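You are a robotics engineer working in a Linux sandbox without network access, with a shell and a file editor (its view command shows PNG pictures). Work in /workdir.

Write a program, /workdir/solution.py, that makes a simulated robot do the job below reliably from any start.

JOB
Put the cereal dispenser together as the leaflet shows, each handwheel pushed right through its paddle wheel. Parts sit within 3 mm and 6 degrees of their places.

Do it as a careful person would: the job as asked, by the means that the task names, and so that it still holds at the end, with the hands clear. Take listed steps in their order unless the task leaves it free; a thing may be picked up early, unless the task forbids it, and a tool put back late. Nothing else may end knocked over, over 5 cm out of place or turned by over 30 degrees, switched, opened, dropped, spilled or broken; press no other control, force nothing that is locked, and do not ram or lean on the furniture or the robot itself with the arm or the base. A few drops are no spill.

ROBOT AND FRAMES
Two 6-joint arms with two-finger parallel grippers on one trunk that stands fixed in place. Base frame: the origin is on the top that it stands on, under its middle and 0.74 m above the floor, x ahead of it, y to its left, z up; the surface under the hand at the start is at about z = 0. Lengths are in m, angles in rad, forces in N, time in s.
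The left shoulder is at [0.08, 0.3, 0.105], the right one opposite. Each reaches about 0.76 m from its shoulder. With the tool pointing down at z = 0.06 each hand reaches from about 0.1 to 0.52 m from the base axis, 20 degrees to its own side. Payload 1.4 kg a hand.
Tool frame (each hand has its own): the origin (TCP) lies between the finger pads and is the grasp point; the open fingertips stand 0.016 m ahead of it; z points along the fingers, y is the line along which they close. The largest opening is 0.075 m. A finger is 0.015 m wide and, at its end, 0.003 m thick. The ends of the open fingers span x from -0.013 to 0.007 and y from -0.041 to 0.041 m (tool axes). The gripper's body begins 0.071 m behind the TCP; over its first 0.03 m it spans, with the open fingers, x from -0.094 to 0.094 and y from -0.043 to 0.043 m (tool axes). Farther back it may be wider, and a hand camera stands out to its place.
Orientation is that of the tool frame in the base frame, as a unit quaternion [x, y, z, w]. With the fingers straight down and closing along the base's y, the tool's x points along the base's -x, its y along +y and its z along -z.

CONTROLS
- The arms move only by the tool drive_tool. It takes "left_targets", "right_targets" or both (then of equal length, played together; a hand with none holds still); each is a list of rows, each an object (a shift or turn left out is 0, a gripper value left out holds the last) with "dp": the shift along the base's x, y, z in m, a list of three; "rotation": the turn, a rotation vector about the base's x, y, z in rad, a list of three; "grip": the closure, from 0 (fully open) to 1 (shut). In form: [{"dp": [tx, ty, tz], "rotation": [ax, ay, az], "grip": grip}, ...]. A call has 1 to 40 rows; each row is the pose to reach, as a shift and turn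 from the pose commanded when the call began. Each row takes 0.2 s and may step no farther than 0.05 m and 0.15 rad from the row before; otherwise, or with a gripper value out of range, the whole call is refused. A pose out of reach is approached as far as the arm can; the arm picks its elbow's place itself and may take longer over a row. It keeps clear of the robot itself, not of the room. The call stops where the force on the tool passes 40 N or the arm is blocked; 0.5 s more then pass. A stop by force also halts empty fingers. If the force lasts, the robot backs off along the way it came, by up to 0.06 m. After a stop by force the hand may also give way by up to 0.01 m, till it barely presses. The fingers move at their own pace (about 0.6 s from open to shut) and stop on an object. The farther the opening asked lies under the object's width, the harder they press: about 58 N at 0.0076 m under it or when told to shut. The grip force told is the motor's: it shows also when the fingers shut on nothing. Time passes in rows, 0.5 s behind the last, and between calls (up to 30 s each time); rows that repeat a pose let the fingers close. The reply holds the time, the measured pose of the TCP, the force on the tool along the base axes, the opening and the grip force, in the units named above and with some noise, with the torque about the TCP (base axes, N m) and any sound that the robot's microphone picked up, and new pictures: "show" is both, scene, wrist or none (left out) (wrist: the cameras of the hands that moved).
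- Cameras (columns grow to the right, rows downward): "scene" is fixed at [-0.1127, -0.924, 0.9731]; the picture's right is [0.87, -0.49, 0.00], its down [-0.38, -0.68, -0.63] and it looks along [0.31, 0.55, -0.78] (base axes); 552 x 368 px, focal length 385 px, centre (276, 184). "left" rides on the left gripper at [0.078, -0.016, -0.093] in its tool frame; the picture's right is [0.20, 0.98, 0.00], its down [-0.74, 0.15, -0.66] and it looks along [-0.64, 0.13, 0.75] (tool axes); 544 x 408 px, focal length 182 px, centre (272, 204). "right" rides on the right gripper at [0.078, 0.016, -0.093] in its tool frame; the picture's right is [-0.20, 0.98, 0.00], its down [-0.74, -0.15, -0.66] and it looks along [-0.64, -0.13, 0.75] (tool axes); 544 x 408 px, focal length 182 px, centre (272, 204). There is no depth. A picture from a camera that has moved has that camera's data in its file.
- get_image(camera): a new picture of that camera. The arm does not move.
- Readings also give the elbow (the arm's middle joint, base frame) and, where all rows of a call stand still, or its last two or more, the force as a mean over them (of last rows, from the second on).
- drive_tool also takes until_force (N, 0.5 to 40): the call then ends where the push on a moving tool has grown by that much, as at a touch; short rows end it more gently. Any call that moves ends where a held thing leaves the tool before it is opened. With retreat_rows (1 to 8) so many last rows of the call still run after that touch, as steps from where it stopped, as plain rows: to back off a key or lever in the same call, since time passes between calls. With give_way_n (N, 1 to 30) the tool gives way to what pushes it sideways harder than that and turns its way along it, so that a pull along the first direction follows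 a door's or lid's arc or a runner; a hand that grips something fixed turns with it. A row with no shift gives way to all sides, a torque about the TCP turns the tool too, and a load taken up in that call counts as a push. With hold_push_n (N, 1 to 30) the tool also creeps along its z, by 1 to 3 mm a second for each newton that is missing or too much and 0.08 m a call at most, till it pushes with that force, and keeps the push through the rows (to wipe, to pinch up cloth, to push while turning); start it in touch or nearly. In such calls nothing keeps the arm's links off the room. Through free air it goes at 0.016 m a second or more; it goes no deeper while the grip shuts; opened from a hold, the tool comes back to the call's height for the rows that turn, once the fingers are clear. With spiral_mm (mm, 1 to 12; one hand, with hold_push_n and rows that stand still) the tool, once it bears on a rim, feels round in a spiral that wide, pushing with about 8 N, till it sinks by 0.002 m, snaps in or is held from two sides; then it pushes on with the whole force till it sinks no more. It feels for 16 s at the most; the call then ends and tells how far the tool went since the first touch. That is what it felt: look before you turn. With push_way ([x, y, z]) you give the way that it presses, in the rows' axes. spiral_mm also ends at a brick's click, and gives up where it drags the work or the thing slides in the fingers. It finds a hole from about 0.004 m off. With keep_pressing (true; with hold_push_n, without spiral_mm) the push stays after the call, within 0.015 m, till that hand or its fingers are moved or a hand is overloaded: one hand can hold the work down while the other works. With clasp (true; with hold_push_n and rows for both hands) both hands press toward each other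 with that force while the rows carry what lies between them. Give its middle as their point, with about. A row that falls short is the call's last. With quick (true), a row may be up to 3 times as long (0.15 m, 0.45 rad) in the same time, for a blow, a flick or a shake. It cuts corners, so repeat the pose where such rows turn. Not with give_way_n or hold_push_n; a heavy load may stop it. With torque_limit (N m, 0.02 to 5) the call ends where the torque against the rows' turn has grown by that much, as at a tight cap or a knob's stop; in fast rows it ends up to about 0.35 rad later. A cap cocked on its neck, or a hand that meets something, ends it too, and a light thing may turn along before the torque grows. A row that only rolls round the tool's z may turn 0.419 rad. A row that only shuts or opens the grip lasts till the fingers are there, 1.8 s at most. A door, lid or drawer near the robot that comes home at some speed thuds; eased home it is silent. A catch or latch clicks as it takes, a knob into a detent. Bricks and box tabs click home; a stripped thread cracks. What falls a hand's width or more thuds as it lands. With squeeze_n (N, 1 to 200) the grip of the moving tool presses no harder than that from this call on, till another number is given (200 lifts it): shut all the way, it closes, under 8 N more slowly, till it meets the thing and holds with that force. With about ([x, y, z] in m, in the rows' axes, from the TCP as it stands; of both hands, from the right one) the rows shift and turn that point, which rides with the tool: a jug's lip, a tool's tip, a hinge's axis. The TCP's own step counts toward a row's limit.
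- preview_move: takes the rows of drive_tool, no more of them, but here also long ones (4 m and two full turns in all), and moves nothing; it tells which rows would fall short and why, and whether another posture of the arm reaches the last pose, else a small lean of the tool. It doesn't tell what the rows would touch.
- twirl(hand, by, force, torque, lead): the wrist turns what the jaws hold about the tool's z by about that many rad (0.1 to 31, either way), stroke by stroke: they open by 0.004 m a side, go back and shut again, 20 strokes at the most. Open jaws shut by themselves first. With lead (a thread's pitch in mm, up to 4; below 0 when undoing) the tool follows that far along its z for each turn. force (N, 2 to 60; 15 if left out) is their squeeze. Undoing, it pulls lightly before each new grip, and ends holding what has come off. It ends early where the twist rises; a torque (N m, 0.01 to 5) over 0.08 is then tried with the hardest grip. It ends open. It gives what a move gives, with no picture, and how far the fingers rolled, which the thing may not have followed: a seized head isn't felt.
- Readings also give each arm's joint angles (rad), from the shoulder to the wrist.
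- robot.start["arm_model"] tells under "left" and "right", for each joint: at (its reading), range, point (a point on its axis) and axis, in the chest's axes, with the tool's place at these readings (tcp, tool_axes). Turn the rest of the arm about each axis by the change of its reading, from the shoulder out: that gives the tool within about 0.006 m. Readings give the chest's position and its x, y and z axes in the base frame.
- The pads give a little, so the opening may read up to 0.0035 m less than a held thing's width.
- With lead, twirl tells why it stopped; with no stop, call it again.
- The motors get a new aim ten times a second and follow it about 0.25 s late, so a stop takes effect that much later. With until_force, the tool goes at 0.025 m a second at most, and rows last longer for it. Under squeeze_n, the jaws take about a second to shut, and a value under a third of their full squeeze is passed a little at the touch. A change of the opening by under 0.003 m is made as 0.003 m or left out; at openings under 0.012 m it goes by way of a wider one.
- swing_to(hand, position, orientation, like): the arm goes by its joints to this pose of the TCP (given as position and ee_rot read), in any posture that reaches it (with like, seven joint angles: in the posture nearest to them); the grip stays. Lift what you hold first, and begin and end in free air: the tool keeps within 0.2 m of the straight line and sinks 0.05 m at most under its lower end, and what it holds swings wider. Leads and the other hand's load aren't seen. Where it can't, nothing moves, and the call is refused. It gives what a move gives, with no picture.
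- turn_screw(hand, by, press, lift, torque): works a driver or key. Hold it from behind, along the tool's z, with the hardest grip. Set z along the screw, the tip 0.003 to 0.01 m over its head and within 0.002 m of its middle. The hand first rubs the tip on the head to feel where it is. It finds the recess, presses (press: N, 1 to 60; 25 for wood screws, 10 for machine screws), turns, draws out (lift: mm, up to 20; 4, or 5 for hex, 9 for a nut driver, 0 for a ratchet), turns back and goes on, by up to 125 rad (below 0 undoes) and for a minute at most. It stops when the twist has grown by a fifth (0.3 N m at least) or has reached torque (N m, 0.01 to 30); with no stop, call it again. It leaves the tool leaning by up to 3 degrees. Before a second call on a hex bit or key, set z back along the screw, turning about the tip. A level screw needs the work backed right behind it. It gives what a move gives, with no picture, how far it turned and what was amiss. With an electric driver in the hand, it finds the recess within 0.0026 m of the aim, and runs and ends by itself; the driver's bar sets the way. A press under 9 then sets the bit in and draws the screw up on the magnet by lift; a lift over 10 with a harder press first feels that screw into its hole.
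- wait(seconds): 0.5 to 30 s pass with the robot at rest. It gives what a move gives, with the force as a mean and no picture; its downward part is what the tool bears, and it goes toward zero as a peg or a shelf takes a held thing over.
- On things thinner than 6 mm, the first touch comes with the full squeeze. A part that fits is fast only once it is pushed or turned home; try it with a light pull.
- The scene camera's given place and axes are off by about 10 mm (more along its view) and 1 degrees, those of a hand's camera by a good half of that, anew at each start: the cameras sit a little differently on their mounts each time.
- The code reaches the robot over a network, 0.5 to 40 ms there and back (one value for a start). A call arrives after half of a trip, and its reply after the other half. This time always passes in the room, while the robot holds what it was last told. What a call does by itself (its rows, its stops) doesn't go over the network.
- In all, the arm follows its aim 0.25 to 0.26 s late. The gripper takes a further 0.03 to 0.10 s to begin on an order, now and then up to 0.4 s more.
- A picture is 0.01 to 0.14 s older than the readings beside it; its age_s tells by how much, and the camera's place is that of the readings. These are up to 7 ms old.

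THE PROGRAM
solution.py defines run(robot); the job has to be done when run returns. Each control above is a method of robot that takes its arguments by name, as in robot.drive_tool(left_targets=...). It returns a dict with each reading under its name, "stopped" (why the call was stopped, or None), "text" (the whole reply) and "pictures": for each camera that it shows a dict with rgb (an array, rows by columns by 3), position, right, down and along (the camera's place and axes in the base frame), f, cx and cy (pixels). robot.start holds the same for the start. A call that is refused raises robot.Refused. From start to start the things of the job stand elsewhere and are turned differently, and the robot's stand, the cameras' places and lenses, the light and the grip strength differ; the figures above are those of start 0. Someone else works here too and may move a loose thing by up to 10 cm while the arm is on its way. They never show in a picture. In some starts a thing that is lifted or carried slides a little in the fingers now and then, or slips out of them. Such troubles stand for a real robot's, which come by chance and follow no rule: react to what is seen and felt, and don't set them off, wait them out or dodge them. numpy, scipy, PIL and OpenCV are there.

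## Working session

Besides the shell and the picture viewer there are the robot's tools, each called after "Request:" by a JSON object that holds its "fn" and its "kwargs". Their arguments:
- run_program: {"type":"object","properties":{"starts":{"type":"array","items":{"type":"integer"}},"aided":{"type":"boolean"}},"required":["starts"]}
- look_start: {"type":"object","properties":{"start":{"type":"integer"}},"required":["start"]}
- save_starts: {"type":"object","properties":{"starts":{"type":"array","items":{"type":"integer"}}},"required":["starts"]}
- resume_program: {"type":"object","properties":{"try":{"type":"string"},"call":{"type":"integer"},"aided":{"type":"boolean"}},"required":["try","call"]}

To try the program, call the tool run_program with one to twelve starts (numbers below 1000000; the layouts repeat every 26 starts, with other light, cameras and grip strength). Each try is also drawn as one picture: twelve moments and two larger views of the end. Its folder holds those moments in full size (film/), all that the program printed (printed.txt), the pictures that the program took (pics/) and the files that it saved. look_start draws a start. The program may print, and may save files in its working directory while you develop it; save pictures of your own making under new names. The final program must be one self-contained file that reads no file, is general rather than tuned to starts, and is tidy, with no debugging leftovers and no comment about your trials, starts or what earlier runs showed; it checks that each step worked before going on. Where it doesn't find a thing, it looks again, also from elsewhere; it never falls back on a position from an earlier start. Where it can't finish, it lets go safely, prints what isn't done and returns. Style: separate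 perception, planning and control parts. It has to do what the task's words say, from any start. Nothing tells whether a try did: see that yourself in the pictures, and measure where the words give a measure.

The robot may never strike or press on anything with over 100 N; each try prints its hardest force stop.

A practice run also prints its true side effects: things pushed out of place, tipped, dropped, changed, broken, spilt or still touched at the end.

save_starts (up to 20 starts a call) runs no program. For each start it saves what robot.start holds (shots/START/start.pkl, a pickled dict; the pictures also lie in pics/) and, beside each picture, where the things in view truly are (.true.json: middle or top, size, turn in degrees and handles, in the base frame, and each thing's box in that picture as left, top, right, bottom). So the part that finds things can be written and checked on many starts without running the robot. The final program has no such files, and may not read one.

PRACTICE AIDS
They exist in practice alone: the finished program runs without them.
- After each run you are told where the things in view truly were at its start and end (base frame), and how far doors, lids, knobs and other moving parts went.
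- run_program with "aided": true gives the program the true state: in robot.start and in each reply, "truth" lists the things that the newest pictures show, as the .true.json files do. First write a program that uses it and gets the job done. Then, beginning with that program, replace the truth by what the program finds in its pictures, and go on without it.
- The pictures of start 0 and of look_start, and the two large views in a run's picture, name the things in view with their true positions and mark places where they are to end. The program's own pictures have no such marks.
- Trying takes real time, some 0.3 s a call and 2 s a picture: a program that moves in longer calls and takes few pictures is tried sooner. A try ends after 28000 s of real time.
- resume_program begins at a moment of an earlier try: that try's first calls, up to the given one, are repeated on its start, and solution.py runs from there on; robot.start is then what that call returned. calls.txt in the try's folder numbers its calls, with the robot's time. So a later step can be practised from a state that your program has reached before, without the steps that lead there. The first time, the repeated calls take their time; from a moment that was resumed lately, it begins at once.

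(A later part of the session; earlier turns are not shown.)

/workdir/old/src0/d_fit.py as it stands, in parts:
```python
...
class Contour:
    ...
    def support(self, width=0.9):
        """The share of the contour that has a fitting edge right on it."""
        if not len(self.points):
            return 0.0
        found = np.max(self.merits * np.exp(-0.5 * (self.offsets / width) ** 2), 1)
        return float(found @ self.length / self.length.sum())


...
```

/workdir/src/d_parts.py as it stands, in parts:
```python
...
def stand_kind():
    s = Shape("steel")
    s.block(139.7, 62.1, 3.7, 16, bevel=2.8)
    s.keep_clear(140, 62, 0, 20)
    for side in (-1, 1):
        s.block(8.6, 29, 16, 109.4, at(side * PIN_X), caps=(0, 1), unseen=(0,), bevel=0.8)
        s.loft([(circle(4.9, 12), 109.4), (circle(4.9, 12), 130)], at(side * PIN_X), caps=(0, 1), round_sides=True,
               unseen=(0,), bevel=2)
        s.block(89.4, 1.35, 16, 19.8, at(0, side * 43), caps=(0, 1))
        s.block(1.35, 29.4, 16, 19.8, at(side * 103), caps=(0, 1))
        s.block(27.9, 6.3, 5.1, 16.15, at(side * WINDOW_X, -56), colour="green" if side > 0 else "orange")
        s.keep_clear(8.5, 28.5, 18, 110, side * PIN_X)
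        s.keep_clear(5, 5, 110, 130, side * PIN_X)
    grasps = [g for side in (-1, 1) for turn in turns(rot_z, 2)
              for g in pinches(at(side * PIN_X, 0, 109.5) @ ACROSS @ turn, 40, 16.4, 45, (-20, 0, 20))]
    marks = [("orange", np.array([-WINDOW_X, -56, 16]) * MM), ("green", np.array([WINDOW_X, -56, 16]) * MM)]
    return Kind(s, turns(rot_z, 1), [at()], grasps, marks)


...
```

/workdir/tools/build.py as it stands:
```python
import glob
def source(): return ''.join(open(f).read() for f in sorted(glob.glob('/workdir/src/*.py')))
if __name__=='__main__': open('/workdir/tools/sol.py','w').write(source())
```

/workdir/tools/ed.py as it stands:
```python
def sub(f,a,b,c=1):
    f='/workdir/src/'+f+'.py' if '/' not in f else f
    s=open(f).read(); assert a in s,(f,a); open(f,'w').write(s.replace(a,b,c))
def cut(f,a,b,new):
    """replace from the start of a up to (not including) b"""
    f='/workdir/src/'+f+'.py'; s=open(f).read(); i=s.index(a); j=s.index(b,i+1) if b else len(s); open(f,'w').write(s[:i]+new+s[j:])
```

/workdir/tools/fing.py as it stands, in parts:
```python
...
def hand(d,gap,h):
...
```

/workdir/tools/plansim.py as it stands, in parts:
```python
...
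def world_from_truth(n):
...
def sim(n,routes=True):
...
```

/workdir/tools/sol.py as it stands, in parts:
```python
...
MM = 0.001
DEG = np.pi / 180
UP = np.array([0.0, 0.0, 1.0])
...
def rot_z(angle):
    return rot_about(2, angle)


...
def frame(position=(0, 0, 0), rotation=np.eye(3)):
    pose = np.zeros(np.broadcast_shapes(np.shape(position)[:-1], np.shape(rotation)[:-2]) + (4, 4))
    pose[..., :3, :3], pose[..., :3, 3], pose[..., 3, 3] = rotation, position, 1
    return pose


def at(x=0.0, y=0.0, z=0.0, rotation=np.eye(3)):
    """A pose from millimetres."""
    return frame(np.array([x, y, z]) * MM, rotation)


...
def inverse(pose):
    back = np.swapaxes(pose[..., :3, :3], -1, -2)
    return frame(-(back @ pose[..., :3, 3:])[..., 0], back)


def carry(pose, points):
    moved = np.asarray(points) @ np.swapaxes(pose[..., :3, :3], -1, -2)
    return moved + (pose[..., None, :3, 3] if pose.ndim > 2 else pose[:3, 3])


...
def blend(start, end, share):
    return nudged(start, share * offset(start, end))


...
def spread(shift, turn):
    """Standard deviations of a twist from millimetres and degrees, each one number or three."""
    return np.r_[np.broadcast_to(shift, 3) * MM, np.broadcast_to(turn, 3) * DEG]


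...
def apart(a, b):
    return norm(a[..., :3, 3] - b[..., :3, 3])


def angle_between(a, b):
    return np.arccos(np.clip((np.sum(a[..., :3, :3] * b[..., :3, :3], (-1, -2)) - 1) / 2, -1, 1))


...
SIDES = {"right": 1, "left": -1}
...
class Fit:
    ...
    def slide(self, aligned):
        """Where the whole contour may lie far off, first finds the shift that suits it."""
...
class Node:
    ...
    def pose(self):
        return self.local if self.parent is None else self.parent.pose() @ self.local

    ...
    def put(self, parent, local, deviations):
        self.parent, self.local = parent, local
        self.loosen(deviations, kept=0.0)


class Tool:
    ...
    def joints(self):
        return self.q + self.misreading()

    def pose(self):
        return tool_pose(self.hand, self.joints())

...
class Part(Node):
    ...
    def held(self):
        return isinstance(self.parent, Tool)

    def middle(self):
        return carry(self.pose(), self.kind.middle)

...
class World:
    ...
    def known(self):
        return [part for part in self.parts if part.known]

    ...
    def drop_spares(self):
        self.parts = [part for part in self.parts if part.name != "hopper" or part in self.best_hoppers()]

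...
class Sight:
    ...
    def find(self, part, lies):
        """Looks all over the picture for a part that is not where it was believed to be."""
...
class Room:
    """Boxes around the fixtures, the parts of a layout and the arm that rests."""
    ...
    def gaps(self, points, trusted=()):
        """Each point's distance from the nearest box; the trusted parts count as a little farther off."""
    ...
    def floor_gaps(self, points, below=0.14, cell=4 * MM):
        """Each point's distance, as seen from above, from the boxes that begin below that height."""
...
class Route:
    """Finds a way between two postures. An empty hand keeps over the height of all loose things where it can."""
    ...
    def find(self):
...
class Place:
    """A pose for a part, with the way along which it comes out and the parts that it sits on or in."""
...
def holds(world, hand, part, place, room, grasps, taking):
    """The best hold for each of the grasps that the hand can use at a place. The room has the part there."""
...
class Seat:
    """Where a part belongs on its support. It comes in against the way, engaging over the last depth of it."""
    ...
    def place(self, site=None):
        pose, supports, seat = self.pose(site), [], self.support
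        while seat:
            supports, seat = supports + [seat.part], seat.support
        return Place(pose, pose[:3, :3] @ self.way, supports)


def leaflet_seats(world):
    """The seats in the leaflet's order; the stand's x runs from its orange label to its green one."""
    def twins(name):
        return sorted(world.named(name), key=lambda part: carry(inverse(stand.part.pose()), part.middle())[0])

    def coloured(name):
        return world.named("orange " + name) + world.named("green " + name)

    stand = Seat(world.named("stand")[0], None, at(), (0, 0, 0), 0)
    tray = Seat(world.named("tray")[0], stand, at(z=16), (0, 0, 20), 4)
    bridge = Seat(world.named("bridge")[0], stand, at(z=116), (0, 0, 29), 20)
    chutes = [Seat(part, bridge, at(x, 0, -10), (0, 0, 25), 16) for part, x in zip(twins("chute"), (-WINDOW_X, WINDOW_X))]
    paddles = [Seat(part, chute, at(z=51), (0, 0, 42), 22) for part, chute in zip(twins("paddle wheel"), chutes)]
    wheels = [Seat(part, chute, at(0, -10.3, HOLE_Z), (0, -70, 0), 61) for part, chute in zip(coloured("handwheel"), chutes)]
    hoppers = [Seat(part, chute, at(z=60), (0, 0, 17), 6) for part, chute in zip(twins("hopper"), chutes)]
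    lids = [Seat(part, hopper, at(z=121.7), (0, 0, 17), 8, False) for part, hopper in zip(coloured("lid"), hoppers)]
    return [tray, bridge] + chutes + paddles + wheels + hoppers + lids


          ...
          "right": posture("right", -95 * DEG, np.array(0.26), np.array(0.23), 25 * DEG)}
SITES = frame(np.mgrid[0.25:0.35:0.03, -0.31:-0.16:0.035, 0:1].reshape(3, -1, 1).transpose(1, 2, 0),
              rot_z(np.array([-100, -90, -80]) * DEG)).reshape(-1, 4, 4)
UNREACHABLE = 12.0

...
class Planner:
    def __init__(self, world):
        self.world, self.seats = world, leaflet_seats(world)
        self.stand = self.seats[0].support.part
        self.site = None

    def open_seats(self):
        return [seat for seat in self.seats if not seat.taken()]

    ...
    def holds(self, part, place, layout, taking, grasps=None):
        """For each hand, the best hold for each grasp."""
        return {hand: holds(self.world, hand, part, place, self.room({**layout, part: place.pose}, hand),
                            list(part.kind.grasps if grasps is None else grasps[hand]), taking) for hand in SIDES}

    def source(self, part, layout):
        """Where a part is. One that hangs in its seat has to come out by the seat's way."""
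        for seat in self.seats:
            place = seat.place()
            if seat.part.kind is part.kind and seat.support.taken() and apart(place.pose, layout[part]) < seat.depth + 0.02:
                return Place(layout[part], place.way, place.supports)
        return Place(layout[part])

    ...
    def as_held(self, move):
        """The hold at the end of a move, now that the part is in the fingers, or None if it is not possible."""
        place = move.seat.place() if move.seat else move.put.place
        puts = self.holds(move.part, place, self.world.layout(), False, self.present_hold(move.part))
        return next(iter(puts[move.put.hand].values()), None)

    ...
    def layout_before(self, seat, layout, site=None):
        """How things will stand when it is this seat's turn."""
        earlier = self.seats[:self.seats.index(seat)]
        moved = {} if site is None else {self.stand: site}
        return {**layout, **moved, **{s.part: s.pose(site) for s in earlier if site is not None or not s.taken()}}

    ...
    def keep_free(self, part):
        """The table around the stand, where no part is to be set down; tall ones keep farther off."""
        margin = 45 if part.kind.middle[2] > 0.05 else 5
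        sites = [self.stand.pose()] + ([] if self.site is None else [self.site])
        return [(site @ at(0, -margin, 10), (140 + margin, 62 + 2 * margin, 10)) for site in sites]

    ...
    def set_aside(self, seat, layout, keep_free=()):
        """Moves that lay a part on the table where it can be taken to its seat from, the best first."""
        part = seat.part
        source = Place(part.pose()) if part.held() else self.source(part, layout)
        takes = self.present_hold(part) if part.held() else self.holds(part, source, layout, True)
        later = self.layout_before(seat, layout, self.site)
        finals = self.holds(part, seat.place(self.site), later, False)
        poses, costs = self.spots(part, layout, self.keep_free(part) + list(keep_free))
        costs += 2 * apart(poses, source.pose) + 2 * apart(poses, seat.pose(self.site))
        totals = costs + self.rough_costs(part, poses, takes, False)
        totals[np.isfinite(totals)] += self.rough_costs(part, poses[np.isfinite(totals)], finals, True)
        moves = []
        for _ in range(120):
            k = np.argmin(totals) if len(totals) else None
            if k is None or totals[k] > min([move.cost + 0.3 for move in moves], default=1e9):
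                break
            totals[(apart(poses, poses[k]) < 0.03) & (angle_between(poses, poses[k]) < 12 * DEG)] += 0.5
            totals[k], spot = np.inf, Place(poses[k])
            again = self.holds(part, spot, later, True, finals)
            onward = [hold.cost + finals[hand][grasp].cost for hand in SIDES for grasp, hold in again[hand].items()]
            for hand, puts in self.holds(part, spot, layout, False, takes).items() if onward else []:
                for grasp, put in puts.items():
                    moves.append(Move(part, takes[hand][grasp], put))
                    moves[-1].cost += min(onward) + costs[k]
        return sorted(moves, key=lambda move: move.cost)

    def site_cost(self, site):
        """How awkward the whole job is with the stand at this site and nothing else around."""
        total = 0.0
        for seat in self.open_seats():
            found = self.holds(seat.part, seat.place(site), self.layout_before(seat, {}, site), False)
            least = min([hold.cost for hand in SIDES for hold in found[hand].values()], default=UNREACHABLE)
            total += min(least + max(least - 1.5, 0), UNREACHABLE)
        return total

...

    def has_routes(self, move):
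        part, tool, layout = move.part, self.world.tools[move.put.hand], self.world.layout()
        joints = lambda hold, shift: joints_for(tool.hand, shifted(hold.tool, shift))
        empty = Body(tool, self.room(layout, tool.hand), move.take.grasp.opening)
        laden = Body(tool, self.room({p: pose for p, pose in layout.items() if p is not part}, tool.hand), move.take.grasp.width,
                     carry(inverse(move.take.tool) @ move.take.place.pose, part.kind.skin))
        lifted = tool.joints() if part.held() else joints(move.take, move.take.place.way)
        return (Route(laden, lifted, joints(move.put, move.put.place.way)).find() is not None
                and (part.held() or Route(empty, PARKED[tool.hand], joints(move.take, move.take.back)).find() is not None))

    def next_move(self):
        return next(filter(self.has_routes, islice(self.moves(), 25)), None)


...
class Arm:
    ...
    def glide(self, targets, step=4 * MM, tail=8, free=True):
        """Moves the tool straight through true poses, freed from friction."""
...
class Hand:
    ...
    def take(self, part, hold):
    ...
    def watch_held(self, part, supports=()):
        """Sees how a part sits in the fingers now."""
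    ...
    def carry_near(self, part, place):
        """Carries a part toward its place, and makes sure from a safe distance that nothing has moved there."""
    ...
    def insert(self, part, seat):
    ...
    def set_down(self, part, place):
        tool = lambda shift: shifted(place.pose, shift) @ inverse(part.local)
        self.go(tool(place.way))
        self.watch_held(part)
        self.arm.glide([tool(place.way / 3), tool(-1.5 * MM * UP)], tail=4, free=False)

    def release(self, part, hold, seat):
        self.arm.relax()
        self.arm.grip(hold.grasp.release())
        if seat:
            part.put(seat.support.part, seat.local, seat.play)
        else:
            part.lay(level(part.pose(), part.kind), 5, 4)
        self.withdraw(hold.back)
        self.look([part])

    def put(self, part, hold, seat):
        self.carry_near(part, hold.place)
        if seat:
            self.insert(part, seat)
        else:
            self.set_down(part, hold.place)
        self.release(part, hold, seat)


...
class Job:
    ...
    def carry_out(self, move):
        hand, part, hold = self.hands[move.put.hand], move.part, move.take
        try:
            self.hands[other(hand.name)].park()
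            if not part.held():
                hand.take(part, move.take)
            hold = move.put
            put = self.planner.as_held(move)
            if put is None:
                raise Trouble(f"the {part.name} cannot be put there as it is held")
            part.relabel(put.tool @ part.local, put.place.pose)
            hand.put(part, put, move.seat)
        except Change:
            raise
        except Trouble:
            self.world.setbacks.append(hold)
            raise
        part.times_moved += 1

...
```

```bash
cd /workdir; export OMP_NUM_THREADS=1; python3 - <<'E'
import sys; sys.path.insert(0,'tools')
from ed import *
sub('k_plan',"Seat(part, hopper, at(z=121.7), (0, 0, 17), 8, False)","Seat(part, hopper, at(z=123), (0, 0, 16), 7, False)")
E
python3 tools/build.py; cat tools/plansim.py; cat tools/dbg.py | head -60
```

```text
exec(open('/workdir/tools/dbg.py').read())
def world_from_truth(n):
    S=pickle.load(open(f'/workdir/shots/{n}/start.pkl','rb')); W=World(S); T={}
    for f in glob.glob(f'/workdir/shots/{n}/pics/*.true.json'):
        for t in json.load(open(f))['things']: T[(t['name'],tuple(t['centre']))]=t
    for t in T.values():
        ps=[p for p in W.parts if p.name==TN.get(t['name']) and not p.known]
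        if not ps: continue
        p=ps[0]; R=rot_z(t['yaw']*DEG); p.lay(frame((*t['centre'][:2],0),R)@p.kind.lies[0],1,1)
        if 'handwheel' in p.name: W.rests.append((p.pose()@at(0,28,-7),(16,7,10)))
    return W
def sim(n,routes=True):
    W=world_from_truth(n)
    if len(W.known())<13: print(n,'incomplete'); return
    P=Planner(W); t0=time.time(); P.site=P.choose_site(W.layout()); st=P.stand.pose()
    out='%d st(%.2f,%.2f) '%(n,st[0,3],st[1,3])+('' if P.site is None else '->(%.2f,%.2f) '%tuple(P.site[:2,3]))+'%.0fs: '%(time.time()-t0)
    q=dict(PARKED)
    for it in range(30):
        if not P.open_seats(): break
        t0=time.time(); mv=None; skipped=0
        for m in P.moves():
            h=m.take.hand; lay=W.layout()
            if routes:
                r1=Route(Body(W.tools[h],P.room(lay,h),m.take.grasp.opening),PARKED[h],joints_for(h,shifted(m.take.tool,m.take.back))).find()
                r2=r1 is not None and (m.part is P.stand or Route(Body(W.tools[h],P.room({p:x for p,x in lay.items() if p is not m.part},h),m.take.grasp.width,carry(inverse(m.take.tool)@lay[m.part],m.part.kind.skin)),joints_for(h,shifted(m.take.tool,m.take.place.way)),joints_for(h,shifted(m.put.tool,m.put.place.way))).find() is not None)
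                if not r2:
                    skipped+=1
                    if skipped>6: break
                    continue
            mv=m; break
        if mv is None: out+=' STUCK at '+P.open_seats()[0].part.name; break
        nm=''.join(w[:2] for w in mv.part.name.split())
        out+=' %s%s%s%.1f%s'%(nm,'' if mv.seat else '>(%.2f,%.2f)'%tuple(mv.put.place.pose[:2,3]),mv.take.hand[0].upper(),mv.cost,'!'*skipped)+('[%.0fs]'%(time.time()-t0) if time.time()-t0>2.5 else '')
        if mv.seat: mv.part.put(mv.seat.support.part,mv.seat.local,spread(1,1))
        else: mv.part.lay(mv.put.place.pose,1,1)
        if mv.part is P.stand: P.site=None
    print(out,flush=True)
if __name__=='__main__':
    for n in sys.argv[1:]: sim(int(n))
import sys,pickle,time,json,glob
sys.path.insert(0,'/workdir/tools')
from sol import *
np.set_printoptions(precision=2,suppress=True,linewidth=200)
TN={'dispenser stand':'stand','crumb tray':'tray','dispenser bridge':'bridge','dispenser chute':'chute','paddle wheel':'paddle wheel','cereal hopper':'hopper','orange handwheel':'orange handwheel','green handwheel':'green handwheel','orange hopper lid':'orange lid','green hopper lid':'green lid'}
def terr(part,truth):
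    c=[t for t in truth if TN.get(t['name'])==part.name]
    if not c: return None
    m=part.middle(); t=min(c,key=lambda t:norm(np.array(t['centre'])-m)); P=part.pose()
    per={'stand':360,'hopper':90,'orange lid':90,'green lid':90,'orange handwheel':360,'green handwheel':360}.get(part.name,180)
    yaw=np.degrees(np.arctan2(P[1,1],P[0,1]))-90
    return np.r_[(m-t['centre'])*1000,(yaw-t['yaw']+per/2)%per-per/2]
def draw(view,fits,sc=2,box=None,rot=True,pad=12,text=None):
    cs=[f.contour for f in fits if f is not None and len(f.contour.points)]
    if box=='fit' and cs:
        P=np.concatenate([c.pixels for c in cs]); lo=np.maximum(P.min(0)-pad,0).astype(int); hi=np.minimum(P.max(0)+pad,view.size).astype(int)
    elif box is None or box=='fit': lo,hi=np.zeros(2,int),view.size
    else: lo,hi=np.array(box[:2]),np.array(box[2:])
    if sc>20: sc=sc/max(hi-lo)
    im=cv2.resize(view.rgb[lo[1]:hi[1],lo[0]:hi[0]].astype(np.uint8),None,fx=sc,fy=sc,interpolation=cv2.INTER_CUBIC)
    for c in cs:
        good=c.found() if hasattr(c,'merits') else np.ones(len(c.points))
        for p,n,g in zip(c.pixels,c.normals,good):
            q=(p-lo+.5)*sc-.5; t=np.array([n[1],-n[0]])*sc*.6
            cv2.line(im,tuple(((q-t)*16).astype(int)),tuple(((q+t)*16).astype(int)),(255,255,0) if g>.15 else (255,0,255),1,cv2.LINE_AA,4)
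    im=np.ascontiguousarray(im[::-1,::-1]) if rot and view.size[1]>400 else im
    if text: cv2.putText(im,text,(3,14),0,.5,(0,255,255),1,cv2.LINE_AA)
    return im
def sheet(ims,cols,out='/workdir/view/a.png'):
    H=max(i.shape[0] for i in ims);W=max(i.shape[1] for i in ims)
    S=np.zeros((H*((len(ims)+cols-1)//cols),W*cols,3),np.uint8)
    for n,i in enumerate(ims): S[H*(n//cols):H*(n//cols)+i.shape[0],W*(n%cols):W*(n%cols)+i.shape[1]]=i
    cv2.imwrite(out,S[...,::-1])
```

```bash
cd /workdir; export OMP_NUM_THREADS=1 OPENBLAS_NUM_THREADS=1; python3 - <<'E'
s=open('tools/plansim.py').read()
i=s.index('def sim(')
s=s[:i]+'''def sim(n,shift=None):
    W=world_from_truth(n); W.drop_spares()
    if len(W.known())<13: print(n,'incomplete',[p.name for p in W.parts if not p.known]); return
    P=Planner(W); st=P.stand.pose()
    for h in SIDES: W.tools[h].q=PARKED[h].copy()
    if shift is not None: P.stand.local=frame((*shift[:2],0),rot_z(shift[2]*DEG)); st=P.stand.pose()
    out='%d (%.2f,%.2f,%.0f):'%(n,st[0,3],st[1,3],np.degrees(np.arctan2(st[1,0],st[0,0]))); T0=time.time()
    for it in range(26):
        if not P.open_seats(): break
        t0=time.time(); mv=P.next_move()
        if mv is None: out+=' STUCK at '+P.open_seats()[0].part.name; break
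        nm=''.join(w[0] for w in mv.part.name.split()) if ' ' in mv.part.name else mv.part.name[:2]
        out+=' %s%s%s%.0f'%(nm,'' if mv.seat else '>(%d,%d)'%tuple(mv.put.place.pose[:2,3]*100),mv.take.hand[0].upper(),mv.cost)+('[%.0fs]'%(time.time()-t0) if time.time()-t0>8 else '')
        if mv.seat: mv.part.put(mv.seat.support.part,mv.seat.local,spread(1,1))
        else: mv.part.lay(mv.put.place.pose,1,1)
        mv.part.times_moved+=1
        if mv.part is P.stand: P.site=None
    else: out+=' LOOP'
    print(out,'%.0fs'%(time.time()-T0),flush=True)
if __name__=='__main__':
    for n in sys.argv[1:]: sim(int(n))
'''
open('tools/plansim.py','w').write(s)
E
(timeout 550 python3 tools/plansim.py 0 1 2 3 5 6 7 8 9 10 11 12 13 > /tmp/p1.txt 2>&1 &  timeout 550 python3 tools/plansim.py 14 15 16 17 18 19 20 21 22 23 24 25 > /tmp/p2.txt 2>&1; wait); cat /tmp/p1.txt /tmp/p2.txt | cut -c1-330
```

```text
0 (0.27,-0.31,-90): trR2 br>(14,14)L8 brR4 chR1 chR1 pwR2 pwR2 ohL1 ghR2 hoR2 ho>(12,-60)R3 hoR1 olR3 glR3 4s
1 (0.26,-0.20,-81): trR1 br>(10,12)L9 brR3 chL1 chR0 pwR3 pwR2 ohL2 ho>(14,9)L3 ho>(44,-64)R3 ho>(14,9)L2 ho>(14,9)L2 ho>(14,9)L2 ho>(14,9)L2 ho>(14,9)L2 ho>(14,9)L2 ho>(14,9)L2 ho>(14,9)L2 ho>(14,9)L2 ho>(14,9)L2 ho>(14,9)L2 ho>(14,9)L2 ho>(14,9)L2 ho>(14,9)L2 ho>(14,9)L2 ho>(14,9)L2 LOOP 28s
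2 (0.22,-0.21,-90): trR1 br>(14,6)L9 brR3 chR3 ch>(24,-44)R2 chR1 pwR3 pwR2 ohL2 ho>(14,9)R3 ho>(14,9)L2 ho>(14,9)L2 ho>(14,9)L2 ho>(14,9)L2 ho>(14,9)L2 ho>(14,9)L2 ho>(14,9)L2 ho>(14,9)L2 ho>(14,9)L2 ho>(14,9)L2 ho>(14,9)L2 ho>(14,9)L2 ho>(14,9)L2 ho>(14,9)L2 ho>(14,9)L2 ho>(14,9)L2 LOOP 27s
3 (0.24,-0.20,-84): trR1 ho>(26,8)R4 br>(38,-9)L8 brR3 chR3 chR0 pwR3 pwR2 ohL2 ol>(26,28)L4 gl>(44,-57)R4 ho>(14,9)L2 ho>(14,9)L2 ho>(14,9)L2 ho>(14,9)L2 ho>(14,9)L2 ho>(14,9)L2 ho>(14,9)L2 ho>(14,9)L2 ho>(14,9)L2 ho>(14,9)L2 ho>(14,9)L2 ho>(14,9)L2 ho>(14,9)L2 ho>(14,9)L2 ho>(14,9)L2 LOOP 30s
5 (0.24,-0.31,-87): trR1 ch>(10,-57)R2 ho>(40,-9)R5 ho>(40,-9)R5 ho>(40,-9)R5 ho>(40,-9)R5 ho>(40,-9)R5 ho>(40,-9)R5 ho>(40,-9)R5 ho>(40,-9)R5 ho>(40,-9)R5 ho>(40,-9)R5 ho>(40,-9)R5 ho>(40,-9)R5 ho>(40,-9)R5 ho>(40,-9)R5 ho>(40,-9)R5 ho>(40,-9)R5 ho>(40,-9)R5 ho>(40,-9)R5 ho>(40,-9)R5 ho>(40,-9)R5 ho>(40,-9)R5 ho>(40,-9)R5 ho>(4
6 (0.27,-0.30,-99): trR3 br>(14,14)L8 brR4 chR0 chR0 pw>(16,-3)R2 pwR1 pwR2 ohL1 gl>(44,-66)R4 ho>(14,0)L3 ho>(14,0)R2 ho>(14,0)R2 ho>(14,0)R2 ho>(14,0)R2 ho>(14,0)R2 ho>(14,0)R2 ho>(14,0)R2 ho>(14,0)R2 ho>(14,0)R2 ho>(14,0)R2 ho>(14,0)R2 ho>(14,0)R2 ho>(14,0)R2 ho>(14,0)R2 ho>(14,0)R2 LOOP 28s
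7 (0.19,-0.20,-91): trR1 ho>(38,-5)R3 ho>(38,-5)R3 ho>(38,-5)R3 ho>(38,-5)R3 ho>(38,-5)R3 ho>(38,-5)R3 ho>(38,-5)R3 ho>(38,-5)R3 ho>(38,-5)R3 ho>(38,-5)R3 ho>(38,-5)R3 ho>(38,-5)R3 ho>(38,-5)R3 ho>(38,-5)R3 ho>(38,-5)R3 ho>(38,-5)R3 ho>(38,-5)R3 ho>(38,-5)R3 ho>(38,-5)R3 ho>(38,-5)R3 ho>(38,-5)R3 ho>(38,-5)R3 ho>(38,-5)R3 ho>(38
8 (0.23,-0.20,-80): trR1 ho>(44,-40)R3 ol>(10,12)L6 ol>(10,-66)R6 pw>(12,-48)R3 pw>(12,-48)R2 pw>(12,-48)R2 pw>(12,-48)R2 pw>(12,-48)R2 pw>(12,-48)R2 pw>(12,-48)R2 pw>(12,-48)R2 pw>(12,-48)R2 pw>(12,-48)R2 pw>(12,-48)R2 pw>(12,-48)R2 pw>(12,-48)R2 pw>(12,-48)R2 pw>(12,-48)R2 pw>(12,-48)R2 pw>(12,-48)R2 pw>(12,-48)R2 pw>(12,-48)R
9 (0.28,-0.30,-83): trR2 brR8 chR2 chR1 pw>(20,-7)L3 pwR1 pwR2 ohL1 ghR2 hoR1 hoR2 olR3 glR3 3s
10 incomplete ['chute', 'paddle wheel']
11 incomplete ['paddle wheel']
12 (0.28,-0.20,-81): trR1 ch>(10,-62)R2 pw>(10,-9)R3 ol>(10,12)L6 ol>(10,12)L5 ol>(10,12)L5 ol>(10,12)L5 ol>(10,12)L5 ol>(10,12)L5 ol>(10,12)L5 ol>(10,12)L5 ol>(10,12)L5 ol>(10,12)L5 ol>(10,12)L5 ol>(10,12)L5 ol>(10,12)L5 ol>(10,12)L5 ol>(10,12)L5 ol>(10,12)L5 ol>(10,12)L5 ol>(10,12)L5 ol>(10,12)L5 ol>(10,12)L5 ol>(10,12)L5 ol>(
13 (0.27,-0.20,-77): trR1 br>(12,9)L9 brR3 chL1 chR2 pw>(14,2)L2 pwR1 pwR2 ohL2 ghR3 hoR1 hoR1 olR3 glR2 6s
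14 (0.26,-0.30,-97): trR2 br>(14,14)L9 brR4 chR1 chR1 pwR2 pwR3 ohL1 ho>(14,0)R3 ho>(14,0)R3 ho>(14,0)R3 ho>(14,0)R3 ho>(14,0)R3 ho>(14,0)R3 ho>(14,0)R3 ho>(14,0)R3 ho>(14,0)R3 ho>(14,0)R3 ho>(14,0)R3 ho>(14,0)R3 ho>(14,0)R3 ho>(14,0)R3 ho>(14,0)R3 ho>(14,0)R3 ho>(14,0)R3 ho>(14,0)R3 LOOP 28s
15 (0.24,-0.30,-87): trR2 ho>(44,-32)R5 ho>(44,-32)R5 ho>(44,-32)R5 ho>(44,-32)R5 ho>(44,-32)R5 ho>(44,-32)R5 ho>(44,-32)R5 ho>(44,-32)R5 ho>(44,-32)R5 ho>(44,-32)R5 ho>(44,-32)R5 ho>(44,-32)R5 ho>(44,-32)R5 ho>(44,-32)R5 ho>(44,-32)R5 ho>(44,-32)R5 ho>(44,-32)R5 ho>(44,-32)R5 ho>(44,-32)R5 ho>(44,-32)R5 ho>(44,-32)R5 ho>(44,-32
16 (0.23,-0.29,-86): trR2 ho>(40,-9)R7 ho>(40,-9)R6 ho>(40,-9)R6 ho>(40,-9)R6 ho>(40,-9)R6 ho>(40,-9)R6 ho>(40,-9)R6 ho>(40,-9)R6 ho>(40,-9)R6 ho>(40,-9)R6 ho>(40,-9)R6 ho>(40,-9)R6 ho>(40,-9)R6 ho>(40,-9)R6 ho>(40,-9)R6 ho>(40,-9)R6 ho>(40,-9)R6 ho>(40,-9)R6 ho>(40,-9)R6 ho>(40,-9)R6 ho>(40,-9)R6 ho>(40,-9)R6 ho>(40,-9)R6 ho>(4
17 (0.24,-0.30,-94): trR1 ch>(10,-50)R1 ch>(12,-7)R1 ch>(12,-7)R1 ch>(12,-7)R1 ch>(12,-7)R1 ch>(12,-7)R1 ch>(12,-7)R1 ch>(12,-7)R1 ch>(12,-7)R1 ch>(12,-7)R1 ch>(12,-7)R1 ch>(12,-7)R1 ch>(12,-7)R1 ch>(12,-7)R1 ch>(12,-7)R1 ch>(12,-7)R1 ch>(12,-7)R1 ch>(12,-7)R1 ch>(12,-7)R1 ch>(12,-7)R1 ch>(12,-7)R1 ch>(12,-7)R1 ch>(12,-7)R1 ch>(
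18 (0.20,-0.20,-98): trR1 ho>(40,-9)R4 ho>(40,-9)R4 ho>(40,-9)R4 ho>(40,-9)R4 ho>(40,-9)R4 ho>(40,-9)R4 ho>(40,-9)R4 ho>(40,-9)R4 ho>(40,-9)R4 ho>(40,-9)R4 ho>(40,-9)R4 ho>(40,-9)R4 ho>(40,-9)R4 ho>(40,-9)R4 ho>(40,-9)R4 ho>(40,-9)R4 ho>(40,-9)R4 ho>(40,-9)R4 ho>(40,-9)R4 ho>(40,-9)R4 ho>(40,-9)R4 ho>(40,-9)R4 ho>(40,-9)R4 ho>(4
19 (0.22,-0.19,-88): ch>(10,-50)R6 trR1 brL4 chL1 chR1 pw>(14,6)L4 pwR3 pwR2 ohL2 ho>(14,9)L3 ho>(14,9)L2 ho>(14,9)L2 ho>(14,9)L2 ho>(14,9)L2 ho>(14,9)L2 ho>(14,9)L2 ho>(14,9)L2 ho>(14,9)L2 ho>(14,9)L2 ho>(14,9)L2 ho>(14,9)L2 ho>(14,9)L2 ho>(14,9)L2 ho>(14,9)L2 ho>(14,9)L2 ho>(14,9)L2 LOOP 25s
20 incomplete ['chute']
21 (0.24,-0.20,-85): trR1 ho>(40,-2)R4 ho>(40,-2)R4 ho>(40,-2)R4 ho>(40,-2)R4 ho>(40,-2)R4 ho>(40,-2)R4 ho>(40,-2)R4 ho>(40,-2)R4 ho>(40,-2)R4 ho>(40,-2)R4 ho>(40,-2)R4 ho>(40,-2)R4 ho>(40,-2)R4 ho>(40,-2)R4 ho>(40,-2)R4 ho>(40,-2)R4 ho>(40,-2)R4 ho>(40,-2)R4 ho>(40,-2)R4 ho>(40,-2)R4 ho>(40,-2)R4 ho>(40,-2)R4 ho>(40,-2)R4 ho>(4
22 (0.20,-0.19,-87): trR1 ch>(10,-50)R2 ho>(38,-3)R3 ho>(38,-3)R3 ho>(38,-3)R3 ho>(38,-3)R3 ho>(38,-3)R3 ho>(38,-3)R3 ho>(38,-3)R3 ho>(38,-3)R3 ho>(38,-3)R3 ho>(38,-3)R3 ho>(38,-3)R3 ho>(38,-3)R3 ho>(38,-3)R3 ho>(38,-3)R3 ho>(38,-3)R3 ho>(38,-3)R3 ho>(38,-3)R3 ho>(38,-3)R3 ho>(38,-3)R3 ho>(38,-3)R3 ho>(38,-3)R3 ho>(38,-3)R3 ho>(
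23 (0.20,-0.20,-84): trR1 brL5 chL4 chR1 pw>(14,2)R4 pwR3 pwR2 ohL2 ho>(14,9)R3 ho>(14,9)L2 ho>(14,9)L2 ho>(14,9)L2 ho>(14,9)L2 ho>(14,9)L2 ho>(14,9)L2 ho>(14,9)L2 ho>(14,9)L2 ho>(14,9)L2 ho>(14,9)L2 ho>(14,9)L2 ho>(14,9)L2 ho>(14,9)L2 ho>(14,9)L2 ho>(14,9)L2 ho>(14,9)L2 ho>(14,9)L2 LOOP 30s
24 (0.28,-0.20,-84): trR1 ch>(10,-50)R1 ol>(10,12)L6 br>(32,21)L13 brR7 chL2 chR0 pwR2 pwR1 ohL1 ghR3 hoR2 hoR1 olR3 glR3 8s
25 (0.28,-0.30,-80): trR2 br>(14,14)L8 brR4 chR1 ch>(14,-48)R1 chR0 pwR2 pwR2 ohL1 ghR2 hoR2 hoR2 olR3 glR2 4s
```

```bash
cd /workdir; export OMP_NUM_THREADS=1 OPENBLAS_NUM_THREADS=1; cat > tools/sitemap.py <<'E'
exec(open('/workdir/tools/plansim.py').read().split("if __name__")[0])
W=world_from_truth(0); W.drop_spares(); W.rests=[]; P=Planner(W)
idx=[int(i) for i in sys.argv[1].split(',')]; yaws=[float(v) for v in sys.argv[2].split(',')]
ch=lambda c:'.' if c>20 else str(min(int(c),9))
xs=np.arange(.16,.361,.025)
for yaw in yaws:
    print('yaw',yaw,'x',xs.round(2)[[0,-1]],' | '.join(P.seats[i].part.name[:8]+' R L' for i in idx))
    for y in np.arange(-.08,-.41,-.055):
        line='%.2f '%y
        for i in idx:
            s=P.seats[i]; r={h:'' for h in SIDES}
            for x in xs:
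                site=frame((x,y,0),rot_z(yaw*DEG))
                f=P.holds(s.part,s.place(site),P.layout_before(s,{},site),False)
                for h in SIDES: r[h]+=ch(min([k.cost for k in f[h].values()],default=99))
            line+=r['right']+' '+r['left']+' | '
        print(line)
E
python3 tools/sitemap.py 0,1,2,3,4,5 -90,-80 > /tmp/p1.txt & python3 tools/sitemap.py 6,7,8,9,10,11 -90,-80 >/tmp/p2.txt; wait; cat /tmp/p1.txt /tmp/p2.txt
```

```text
yaw -90.0 x [0.16 0.36] tray R L | bridge R L | chute R L | chute R L | paddle w R L | paddle w R L
-0.08 000000000 000000000 | 000000000 000000111 | 000000000 000000000 | 000000000 ...01.... | ....22111 ......... | ..2110000 ......... | 
-0.14 000000000 110001112 | 000000000 2201111.. | 000000000 000000000 | .20000000 ......... | ...211100 ......... | ..2100000 ......... | 
-0.19 100000000 222222222 | 111000000 ..12..... | 000000000 000000012 | .10000000 ......... | ..2110000 ......... | ..1100000 ......... | 
-0.25 100000000 ...222222 | ...211111 ......... | 320000000 ...011... | .30000000 ......... | ..2100000 ......... | ..1100000 ......... | 
-0.30 000000000 ....23... | ....22111 ......... | .10000000 ......... | .10000000 ......... | ..2100000 ......... | ..2100000 ......... | 
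-0.36 000000000 ......... | ...211111 ......... | .10000000 ......... | 320000000 ......... | ..1100000 ......... | ..2100000 ......... | 
yaw -80.0 x [0.16 0.36] tray R L | bridge R L | chute R L | chute R L | paddle w R L | paddle w R L
-0.08 000000000 000000000 | 000000000 000000011 | 000000000 000000000 | 100000000 ..001.... | ..2111000 ......... | .21000000 ......... | 
-0.14 000000000 111011112 | 000000001 ..011112. | 000000000 000000000 | 100000000 ......... | .21100000 ......... | .21000000 ......... | 
-0.19 100000000 333222222 | 211111111 ..12..... | 000000000 000000000 | 100000000 ......... | ..1100000 ......... | .21000000 ......... | 
-0.25 110000000 ...222222 | ....21112 ......... | .10000000 ...0011.. | .10000000 ......... | ..1100000 ......... | .21000000 ......... | 
-0.30 000000000 .....3... | ....21111 ......... | .10000000 ......... | .20000000 ......... | ..1100000 ......... | ..2100000 ......... | 
-0.36 000000000 ......... | ..2111000 ......... | ..1000000 ......... | 111000000 ......... | ..2100000 ......... | ...210000 ......... | 
yaw -90.0 x [0.16 0.36] orange h R L | green ha R L | hopper R L | hopper R L | orange l R L | green li R L
-0.08 111000000 401000000 | 111100000 210000110 | 000000000 000000000 | ....10000 ......... | 000000000 000000001 | 110000000 22....... | 
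-0.14 000000000 .10000000 | ...211000 111111111 | 000001000 000000001 | ...100000 ......... | 000000000 00000012. | .31000000 ......... | 
-0.19 111100000 210000000 | .....1000 ........1 | 2...10000 0000001.. | ...200000 ......... | 000000000 0112..... | ...100000 ......... | 
-0.25 ...210000 100000000 | .....2000 ......... | ...200000 ......... | ...100000 ......... | .21000000 ......... | ...200000 ......... | 
-0.30 ....21000 100000000 | ....21000 ......... | ...200000 ......... | ...310000 ......... | ..3100000 ......... | ..3100000 ......... | 
-0.36 .....2100 ....10000 | ...210000 ......... | ...100000 ......... | ...421000 ......... | ...200000 ......... | .21000000 ......... | 
yaw -80.0 x [0.16 0.36] orange h R L | green ha R L | hopper R L | hopper R L | orange l R L | green li R L
-0.08 111100000 .31000000 | 321000000 110000000 | 000000000 000000000 | ..1000000 ......... | 000000000 000000000 | 100000000 ......... | 
-0.14 000000000 .21000000 | ...210000 .22111111 | 012200000 000000000 | .31000000 ......... | 000000000 00000011. | .21000000 ......... | 
-0.19 221000000 211000000 | ....21000 .......11 | ...100000 00000001. | ..2000000 ......... | 100000000 0111..... | ..2100000 ......... | 
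-0.25 ...321000 .11000000 | .....1000 ......... | ..3100000 .2....... | ...200000 ......... | ..1000000 ......... | ...100000 ......... | 
-0.30 .....2100 ....00000 | ...321000 ......... | ...200000 ......... | ...320000 ......... | ...210000 ......... | ..2100000 ......... | 
-0.36 .....2100 .......10 | ..3200000 ......... | ...310000 ......... | ....42100 ......... | ...310000 ......... | .21000000 ......... | 
```

```bash
cd /workdir; export OMP_NUM_THREADS=1 OPENBLAS_NUM_THREADS=1; python3 - <<'E'
import sys; sys.path.insert(0,'tools')
from ed import *
sub('k_plan',"""        self.site = None

    def open_seats""","""        self.site = self.reviewed = None

    def open_seats""")
sub('k_plan','''        """Where a part is. One that hangs in its seat has to come out by the seat's way."""
''','''        """Where a part is. One that hangs in its seat has to come out by the seat's way, and the stand is not lifted."""
        if part is self.stand:
            return Place(layout[part], 0 * UP)
''')
cut('k_plan',"    def site_cost(self, site):","    def has_routes",'''    def site_cost(self, site, bound=np.inf):
        """How awkward the rest of the job is with the stand at this site and nothing else around."""
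        total = 0.0
        for seat in self.open_seats()[::-1]:
            if total < bound:
                found = self.holds(seat.part, seat.place(site), self.layout_before(seat, {}, site), False)
                least = min([hold.cost for hand in SIDES for hold in found[hand].values()], default=UNREACHABLE)
                total += min(least + 2 * max(least - 1.0, 0), UNREACHABLE)
        return total

    def in_the_way(self, site, layout):
        """The seats whose parts lie where the stand would pass on its way to the site."""
        sweep = Room({}, [(blend(self.stand.pose(), site, share) @ at(z=10), (140, 62, 10)) for share in (0.3, 0.65, 1.0)])
        return [seat for seat in self.open_seats() if seat.part in layout
                and sweep.gaps(carry(layout[seat.part], seat.part.kind.skin) * [1, 1, 0]).min() < 0.014]

    def choose_site(self, layout):
        """Where the stand should be for the hands to work on it with ease, or None if it may as well stay."""
        here = self.stand.pose()
        least, best = self.site_cost(here) - 2.5, None
        sites = SITES[Room({}, self.world.rests).floor_gaps(carry(SITES, self.stand.kind.skin)).min(1) > 0.012]
        efforts = [20 * apart(site, here) + 6 * angle_between(site, here) + 2 * len(self.in_the_way(site, layout)) for site in sites]
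        for k in np.argsort(efforts)[:40]:
            cost = efforts[k] + self.site_cost(sites[k], least - efforts[k] - 1)
            if cost < least - 1:
                least, best = cost + 0.7, sites[k]
        return best

    def shift_stand(self, layout):
        """Moves that bring the stand to a handy site, or clear its way there."""
        here = self.stand.pose()
        if self.reviewed is None or apart(here, self.reviewed) > 0.015 or angle_between(here, self.reviewed) > 5 * DEG:
            self.reviewed, self.site = here, self.choose_site(layout) if self.stand.times_moved < MOST_MOVES else None
        if self.site is not None:
            blockers = self.in_the_way(self.site, layout)
            for seat in blockers:
                yield from self.set_aside(seat, layout)[:3]
            if not blockers:
                yield from self.direct(self.stand, Place(self.site, 0 * UP), layout)[:4]
            yield from self.unblock(blockers[0] if blockers else self.seats[0].support, layout)
        self.site = None

    def unblock(self, seat, layout):
        """Moves that take away what lies nearest to a part that no hand gets at."""
        spots = [layout[seat.part], seat.pose()]
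        near = Room({}, [(spot, (30, 30, 30)) for spot in spots])
        others = sorted((s for s in self.open_seats() if s is not seat and s.part in layout),
                        key=lambda s: near.gaps(carry(layout[s.part], s.part.kind.skin)).min() - s.part.kind.middle[2])[:3]
        helpful = [s for s in others
                   if self.direct(seat.part, seat.place(), {p: pose for p, pose in layout.items() if p is not s.part})]
        for s in helpful + [s for s in others if not s.part.times_moved]:
            yield from self.set_aside(s, layout, keep_free=[(frame(spots[0][:3, 3]), (110, 110, 10))])[:3]

    def will_be_blocked(self, seat, layout):
        """Whether the growing dispenser would keep the hands from a part that is needed later."""
        later = self.layout_before(seat, layout)
        if self.direct(seat.part, seat.place(), later):
            return False
        takes = self.holds(seat.part, self.source(seat.part, layout), later, True)
        return min([hold.cost for hand in SIDES for hold in takes[hand].values()], default=UNREACHABLE) > 3.5

    def moves(self):
        """What could be moved next, the best first."""
        layout, seats = self.world.layout(), self.open_seats()
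        first = seats[0]
        for seat in seats:
            if seat.part.held():
                if seat is first and self.stand.known:
                    yield from (move for move in self.direct(seat.part, seat.place(), layout, seat) if move.put.cost < 5)
                yield from self.set_aside(seat, layout)
                return
        if not (first.part.known and self.stand.known):
            return
        yield from self.shift_stand(layout)
        for seat in seats[1:]:
            if seat.part.known and self.will_be_blocked(seat, layout):
                yield from self.set_aside(seat, layout)[:3]
        direct = self.direct(first.part, first.place(), layout, first)
        yield from (move for move in direct if move.cost < 6)
        yield from sorted(self.set_aside(first, layout) + direct, key=lambda move: move.cost + 2 * (move.seat is None))[:8]
        yield from self.unblock(first, layout)

''')
sub('k_plan',"""        part = seat.part
        source = Place(part.pose())""","""        part = seat.part
        if part.times_moved >= MOST_MOVES and not part.held():
            return []
        source = Place(part.pose())""")
sub('k_plan',"UNREACHABLE = 12.0","UNREACHABLE, MOST_MOVES = 12.0, 4")
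sub('k_plan',"""np.mgrid[0.25:0.35:0.03, -0.31:-0.16:0.035, 0:1]""","""np.mgrid[0.26:0.34:0.015, -0.34:-0.12:0.02, 0:1]""")
sub('k_plan',"""rot_z(np.array([-100, -90, -80]) * DEG)""","""rot_z(np.array([-98, -90, -82]) * DEG)""")
sub('k_plan',"""        return (Route(laden, lifted, joints(move.put, move.put.place.way)).find() is not None
""","""        return ((part is self.stand or Route(laden, lifted, joints(move.put, move.put.place.way)).find() is not None)
""")
sub('k_plan',"""        sites = [self.stand.pose()] + ([] if self.site is None else [self.site])
        return [(site @ at(0, -margin, 10), (140 + margin, 62 + 2 * margin, 10)) for site in sites]""",
"""        here, site = self.stand.pose(), self.seats[0].support.pose(self.site)
        return [(here @ at(z=10), (145, 67, 10)), (site @ at(0, -margin, 10), (140 + margin, 62 + 2 * margin, 10))]""")
sub('k_plan',"islice(self.moves(), 25)","islice(self.moves(), 40)")
sub('n_handle',"""    def release(self, part, hold, seat):""","""    def slide(self, part, place):
        \"\"\"Draws a heavy part over the table.\"\"\"
        for _ in range(3):
            self.arm.glide([place.pose @ inverse(part.local)], step=3 * MM, tail=3, free=False)
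            self.watch_held(part)
            if apart(part.pose(), place.pose) < 8 * MM and angle_between(part.pose(), place.pose) < 5 * DEG:
                break

    def release(self, part, hold, seat):""")
sub('n_handle',"""        self.carry_near(part, hold.place)
        if seat:
            self.insert(part, seat)
        else:
            self.set_down(part, hold.place)
""","""        if seat:
            self.carry_near(part, hold.place)
            self.insert(part, seat)
        elif hold.place.way.any():
            self.carry_near(part, hold.place)
            self.set_down(part, hold.place)
        else:
            self.slide(part, hold.place)
""")
sub('p_job',"""            put = self.planner.as_held(move)
""","""            put = move.put if part is self.planner.stand else self.planner.as_held(move)
""")
sub('d_parts',"40, 16.4, 45, (-20, 0, 20))]","35, 17.2, 45, range(-30, 51, 10))]")
E
python3 tools/build.py; sed -i 's/        if mv.part is P.stand: P.site=None//' tools/plansim.py
(timeout 550 python3 tools/plansim.py 0 1 2 3 5 6 7 8 9 12 13 > /tmp/p1.txt 2>&1 &  timeout 550 python3 tools/plansim.py 14 15 16 17 18 19 21 22 23 24 25 > /tmp/p2.txt 2>&1; wait); cat /tmp/p1.txt /tmp/p2.txt | cut -c1-250
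```

```text
0 (0.27,-0.31,-90): st>(30,-34)R0 trR2 brR8 chR0 chR1 pwR2 pwR2 ohL1 ghR2 hoR1 ho>(12,-64)R4 hoR1 olR3 glR3 7s
1 (0.26,-0.20,-81): st>(29,-16)R0 trR1 brL4 chL1 chR0 pwR3 pwR2 ohL1 ghR2 hoL2 hoR2 olR3 glR2 6s
2 (0.22,-0.21,-90): br>(10,8)L8 ho>(34,26)L3 st>(30,-16)R0 trR1 brR2 chR2 chR3 pwR2 pwR2 ohL1 ghR2 hoL1 hoR1 olR3 glR3 9s
3 (0.24,-0.20,-84): pw>(16,-46)R3 ho>(44,-72)R5 st>(29,-16)R0 trR1 brL4 chL1 chR0 pwR2 pwR1 ohL1 ghR2 hoR1 hoR1 olL4 glR3 9s
5 (0.24,-0.31,-87): br>(14,14)L8 ch>(10,-57)R1 st>(32,-34)R0 trR1 brR3 chR0 chR0 pwR2 pwR1 ohL1 ghR1 hoR1 hoR2 olR3 glR2 8s
6 (0.27,-0.30,-99): st>(30,-32)R0 trR3 br>(14,14)L8 brR3 chR0 chR0 pw>(16,-3)R2 pwR1 pwR2 ohL1 ghR2 hoR1 hoR2 olR3 glR3 8s
7 (0.19,-0.20,-91): ho>(10,12)L4 ho>(10,-50)R3 st>(30,-20)R0 trR1 br>(14,-12)L8 brR2 chR1 chR0 pw>(22,4)L3 pwR1 pwR1 oh>(20,2)L3 ohL1 ghR4 hoR1 hoR1 olR3 glR3 11s
8 (0.23,-0.20,-80): ho>(40,-70)R3 st>(30,-20)R0 trR1 br>(16,-19)L12 brR2 chL2 chR0 pwR2 pwR1 ohL1 ghR2 hoR1 hoR1 olR3 glR3 8s
9 (0.28,-0.30,-83): ch>(12,-9)R1 ch>(12,-9)R1 ch>(12,-9)R1 ch>(12,-9)R1 br>(28,16)L7 br>(28,16)L7 br>(28,16)L7 br>(28,16)L7 ho>(26,28)L4 st>(32,-30)R0 trR2 brR3 chR0 chR1 pwR1 pwR2 ohL1 ghR1 hoR1 hoR2 olR3 glR3 10s
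12 (0.28,-0.20,-81): trR1 ch>(10,-62)R2 pw>(10,-9)R3 ol>(10,12)L6 pw>(16,-46)R2 STUCK at bridge 7s
13 (0.27,-0.20,-77): st>(30,-20)R0 trR1 br>(12,9)L8 brR3 chR2 chR2 pw>(14,0)L2 pwR1 pwR1 ohL1 ghR2 hoR2 hoR1 olR3 glR2 10s
14 (0.26,-0.30,-97): ch>(10,-50)R1 st>(30,-32)R0 trR2 br>(14,14)L8 brR3 chR0 chR0 pwR2 pw>(20,-54)R4 pwR2 ohL1 ghR2 hoR1 hoR2 olR3 glR3 8s
15 (0.24,-0.30,-87): ho>(10,9)R5 st>(32,-24)R0 trR2 br>(26,20)L8 brR4 chR2 chR0 pwR3 pwR1 oh>(20,-3)L2 ohL0 ghR2 hoR1 hoR1 olR3 glR3 11s
16 (0.23,-0.29,-86): br>(26,16)L7 ho>(26,28)L4 ho>(10,-62)R4 st>(30,-32)R0 trR2 brR3 chR0 chR1 pw>(20,-3)R2 pwR1 pw>(22,-54)R3 pwR1 ohL1 ho>(16,-3)R4 ghR2 hoR1 hoR1 olR3 glR3 11s
17 (0.24,-0.30,-94): ch>(10,-50)R1 st>(32,-28)R0 trR1 br>(14,14)L7 brR3 chR0 chR0 pwR2 pwR1 ohL1 ghR2 hoR2 hoR1 olR3 glR3 9s
18 (0.20,-0.20,-98): ho>(10,-68)R4 ho>(10,-54)R4 st>(30,-22)R0 trR1 br>(12,2)L7 brR2 chR1 chR3 pwR2 pw>(22,-44)R3 pwR1 ohL1 gh>(22,-42)R4 ghR2 ho>(22,-70)R3 hoR1 hoR1 olR3 glR2 9s
19 (0.22,-0.19,-88): ho>(10,-50)R4 st>(32,-16)R0 trR1 br>(14,-12)L7 brR2 chR0 chR0 pwR3 pwR1 ohL1 ghR4 hoR1 hoR1 olR3 glR3 7s
21 (0.24,-0.20,-85): br>(28,32)L8 ch>(24,-44)R2 st>(29,-16)R0 trR1 brL4 chL1 chR0 pwR2 pwR1 ohL1 ghR2 hoL1 hoR1 olR3 glR3 7s
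22 (0.20,-0.19,-87): ho>(14,8)R4 st>(30,-18)R0 trR1 br>(14,-12)L9 brR2 chL2 chR0 pw>(26,4)L3 pwR1 pwR1 ohL3 ghR2 hoR1 hoR1 olR3 glR3 8s
23 (0.20,-0.20,-84): ho>(16,-68)R4 ho>(10,-50)R3 st>(30,-18)R0 trR1 br>(12,9)L8 brR3 chL1 ch>(18,-38)R2 chR0 pw>(14,0)R2 pwR1 pw>(22,-42)R2 pwR1 ohL1 gh>(20,-40)R4 ghR1 hoR2 hoR1 olR3 glR3 12s
24 (0.28,-0.20,-84): trR1 ch>(10,-50)R1 ol>(10,12)L6 br>(32,21)L13 brR7 chL2 chR0 pwR2 pwR1 ohL1 ghR3 hoR2 hoR1 olR3 glR3 10s
25 (0.28,-0.30,-80): st>(32,-30)R0 trR2 br>(14,14)L8 brR3 chR1 ch>(16,-46)R1 chR0 pwR1 pwR2 ohL1 ghR1 hoR1 hoR2 olR3 glR2 8s
```

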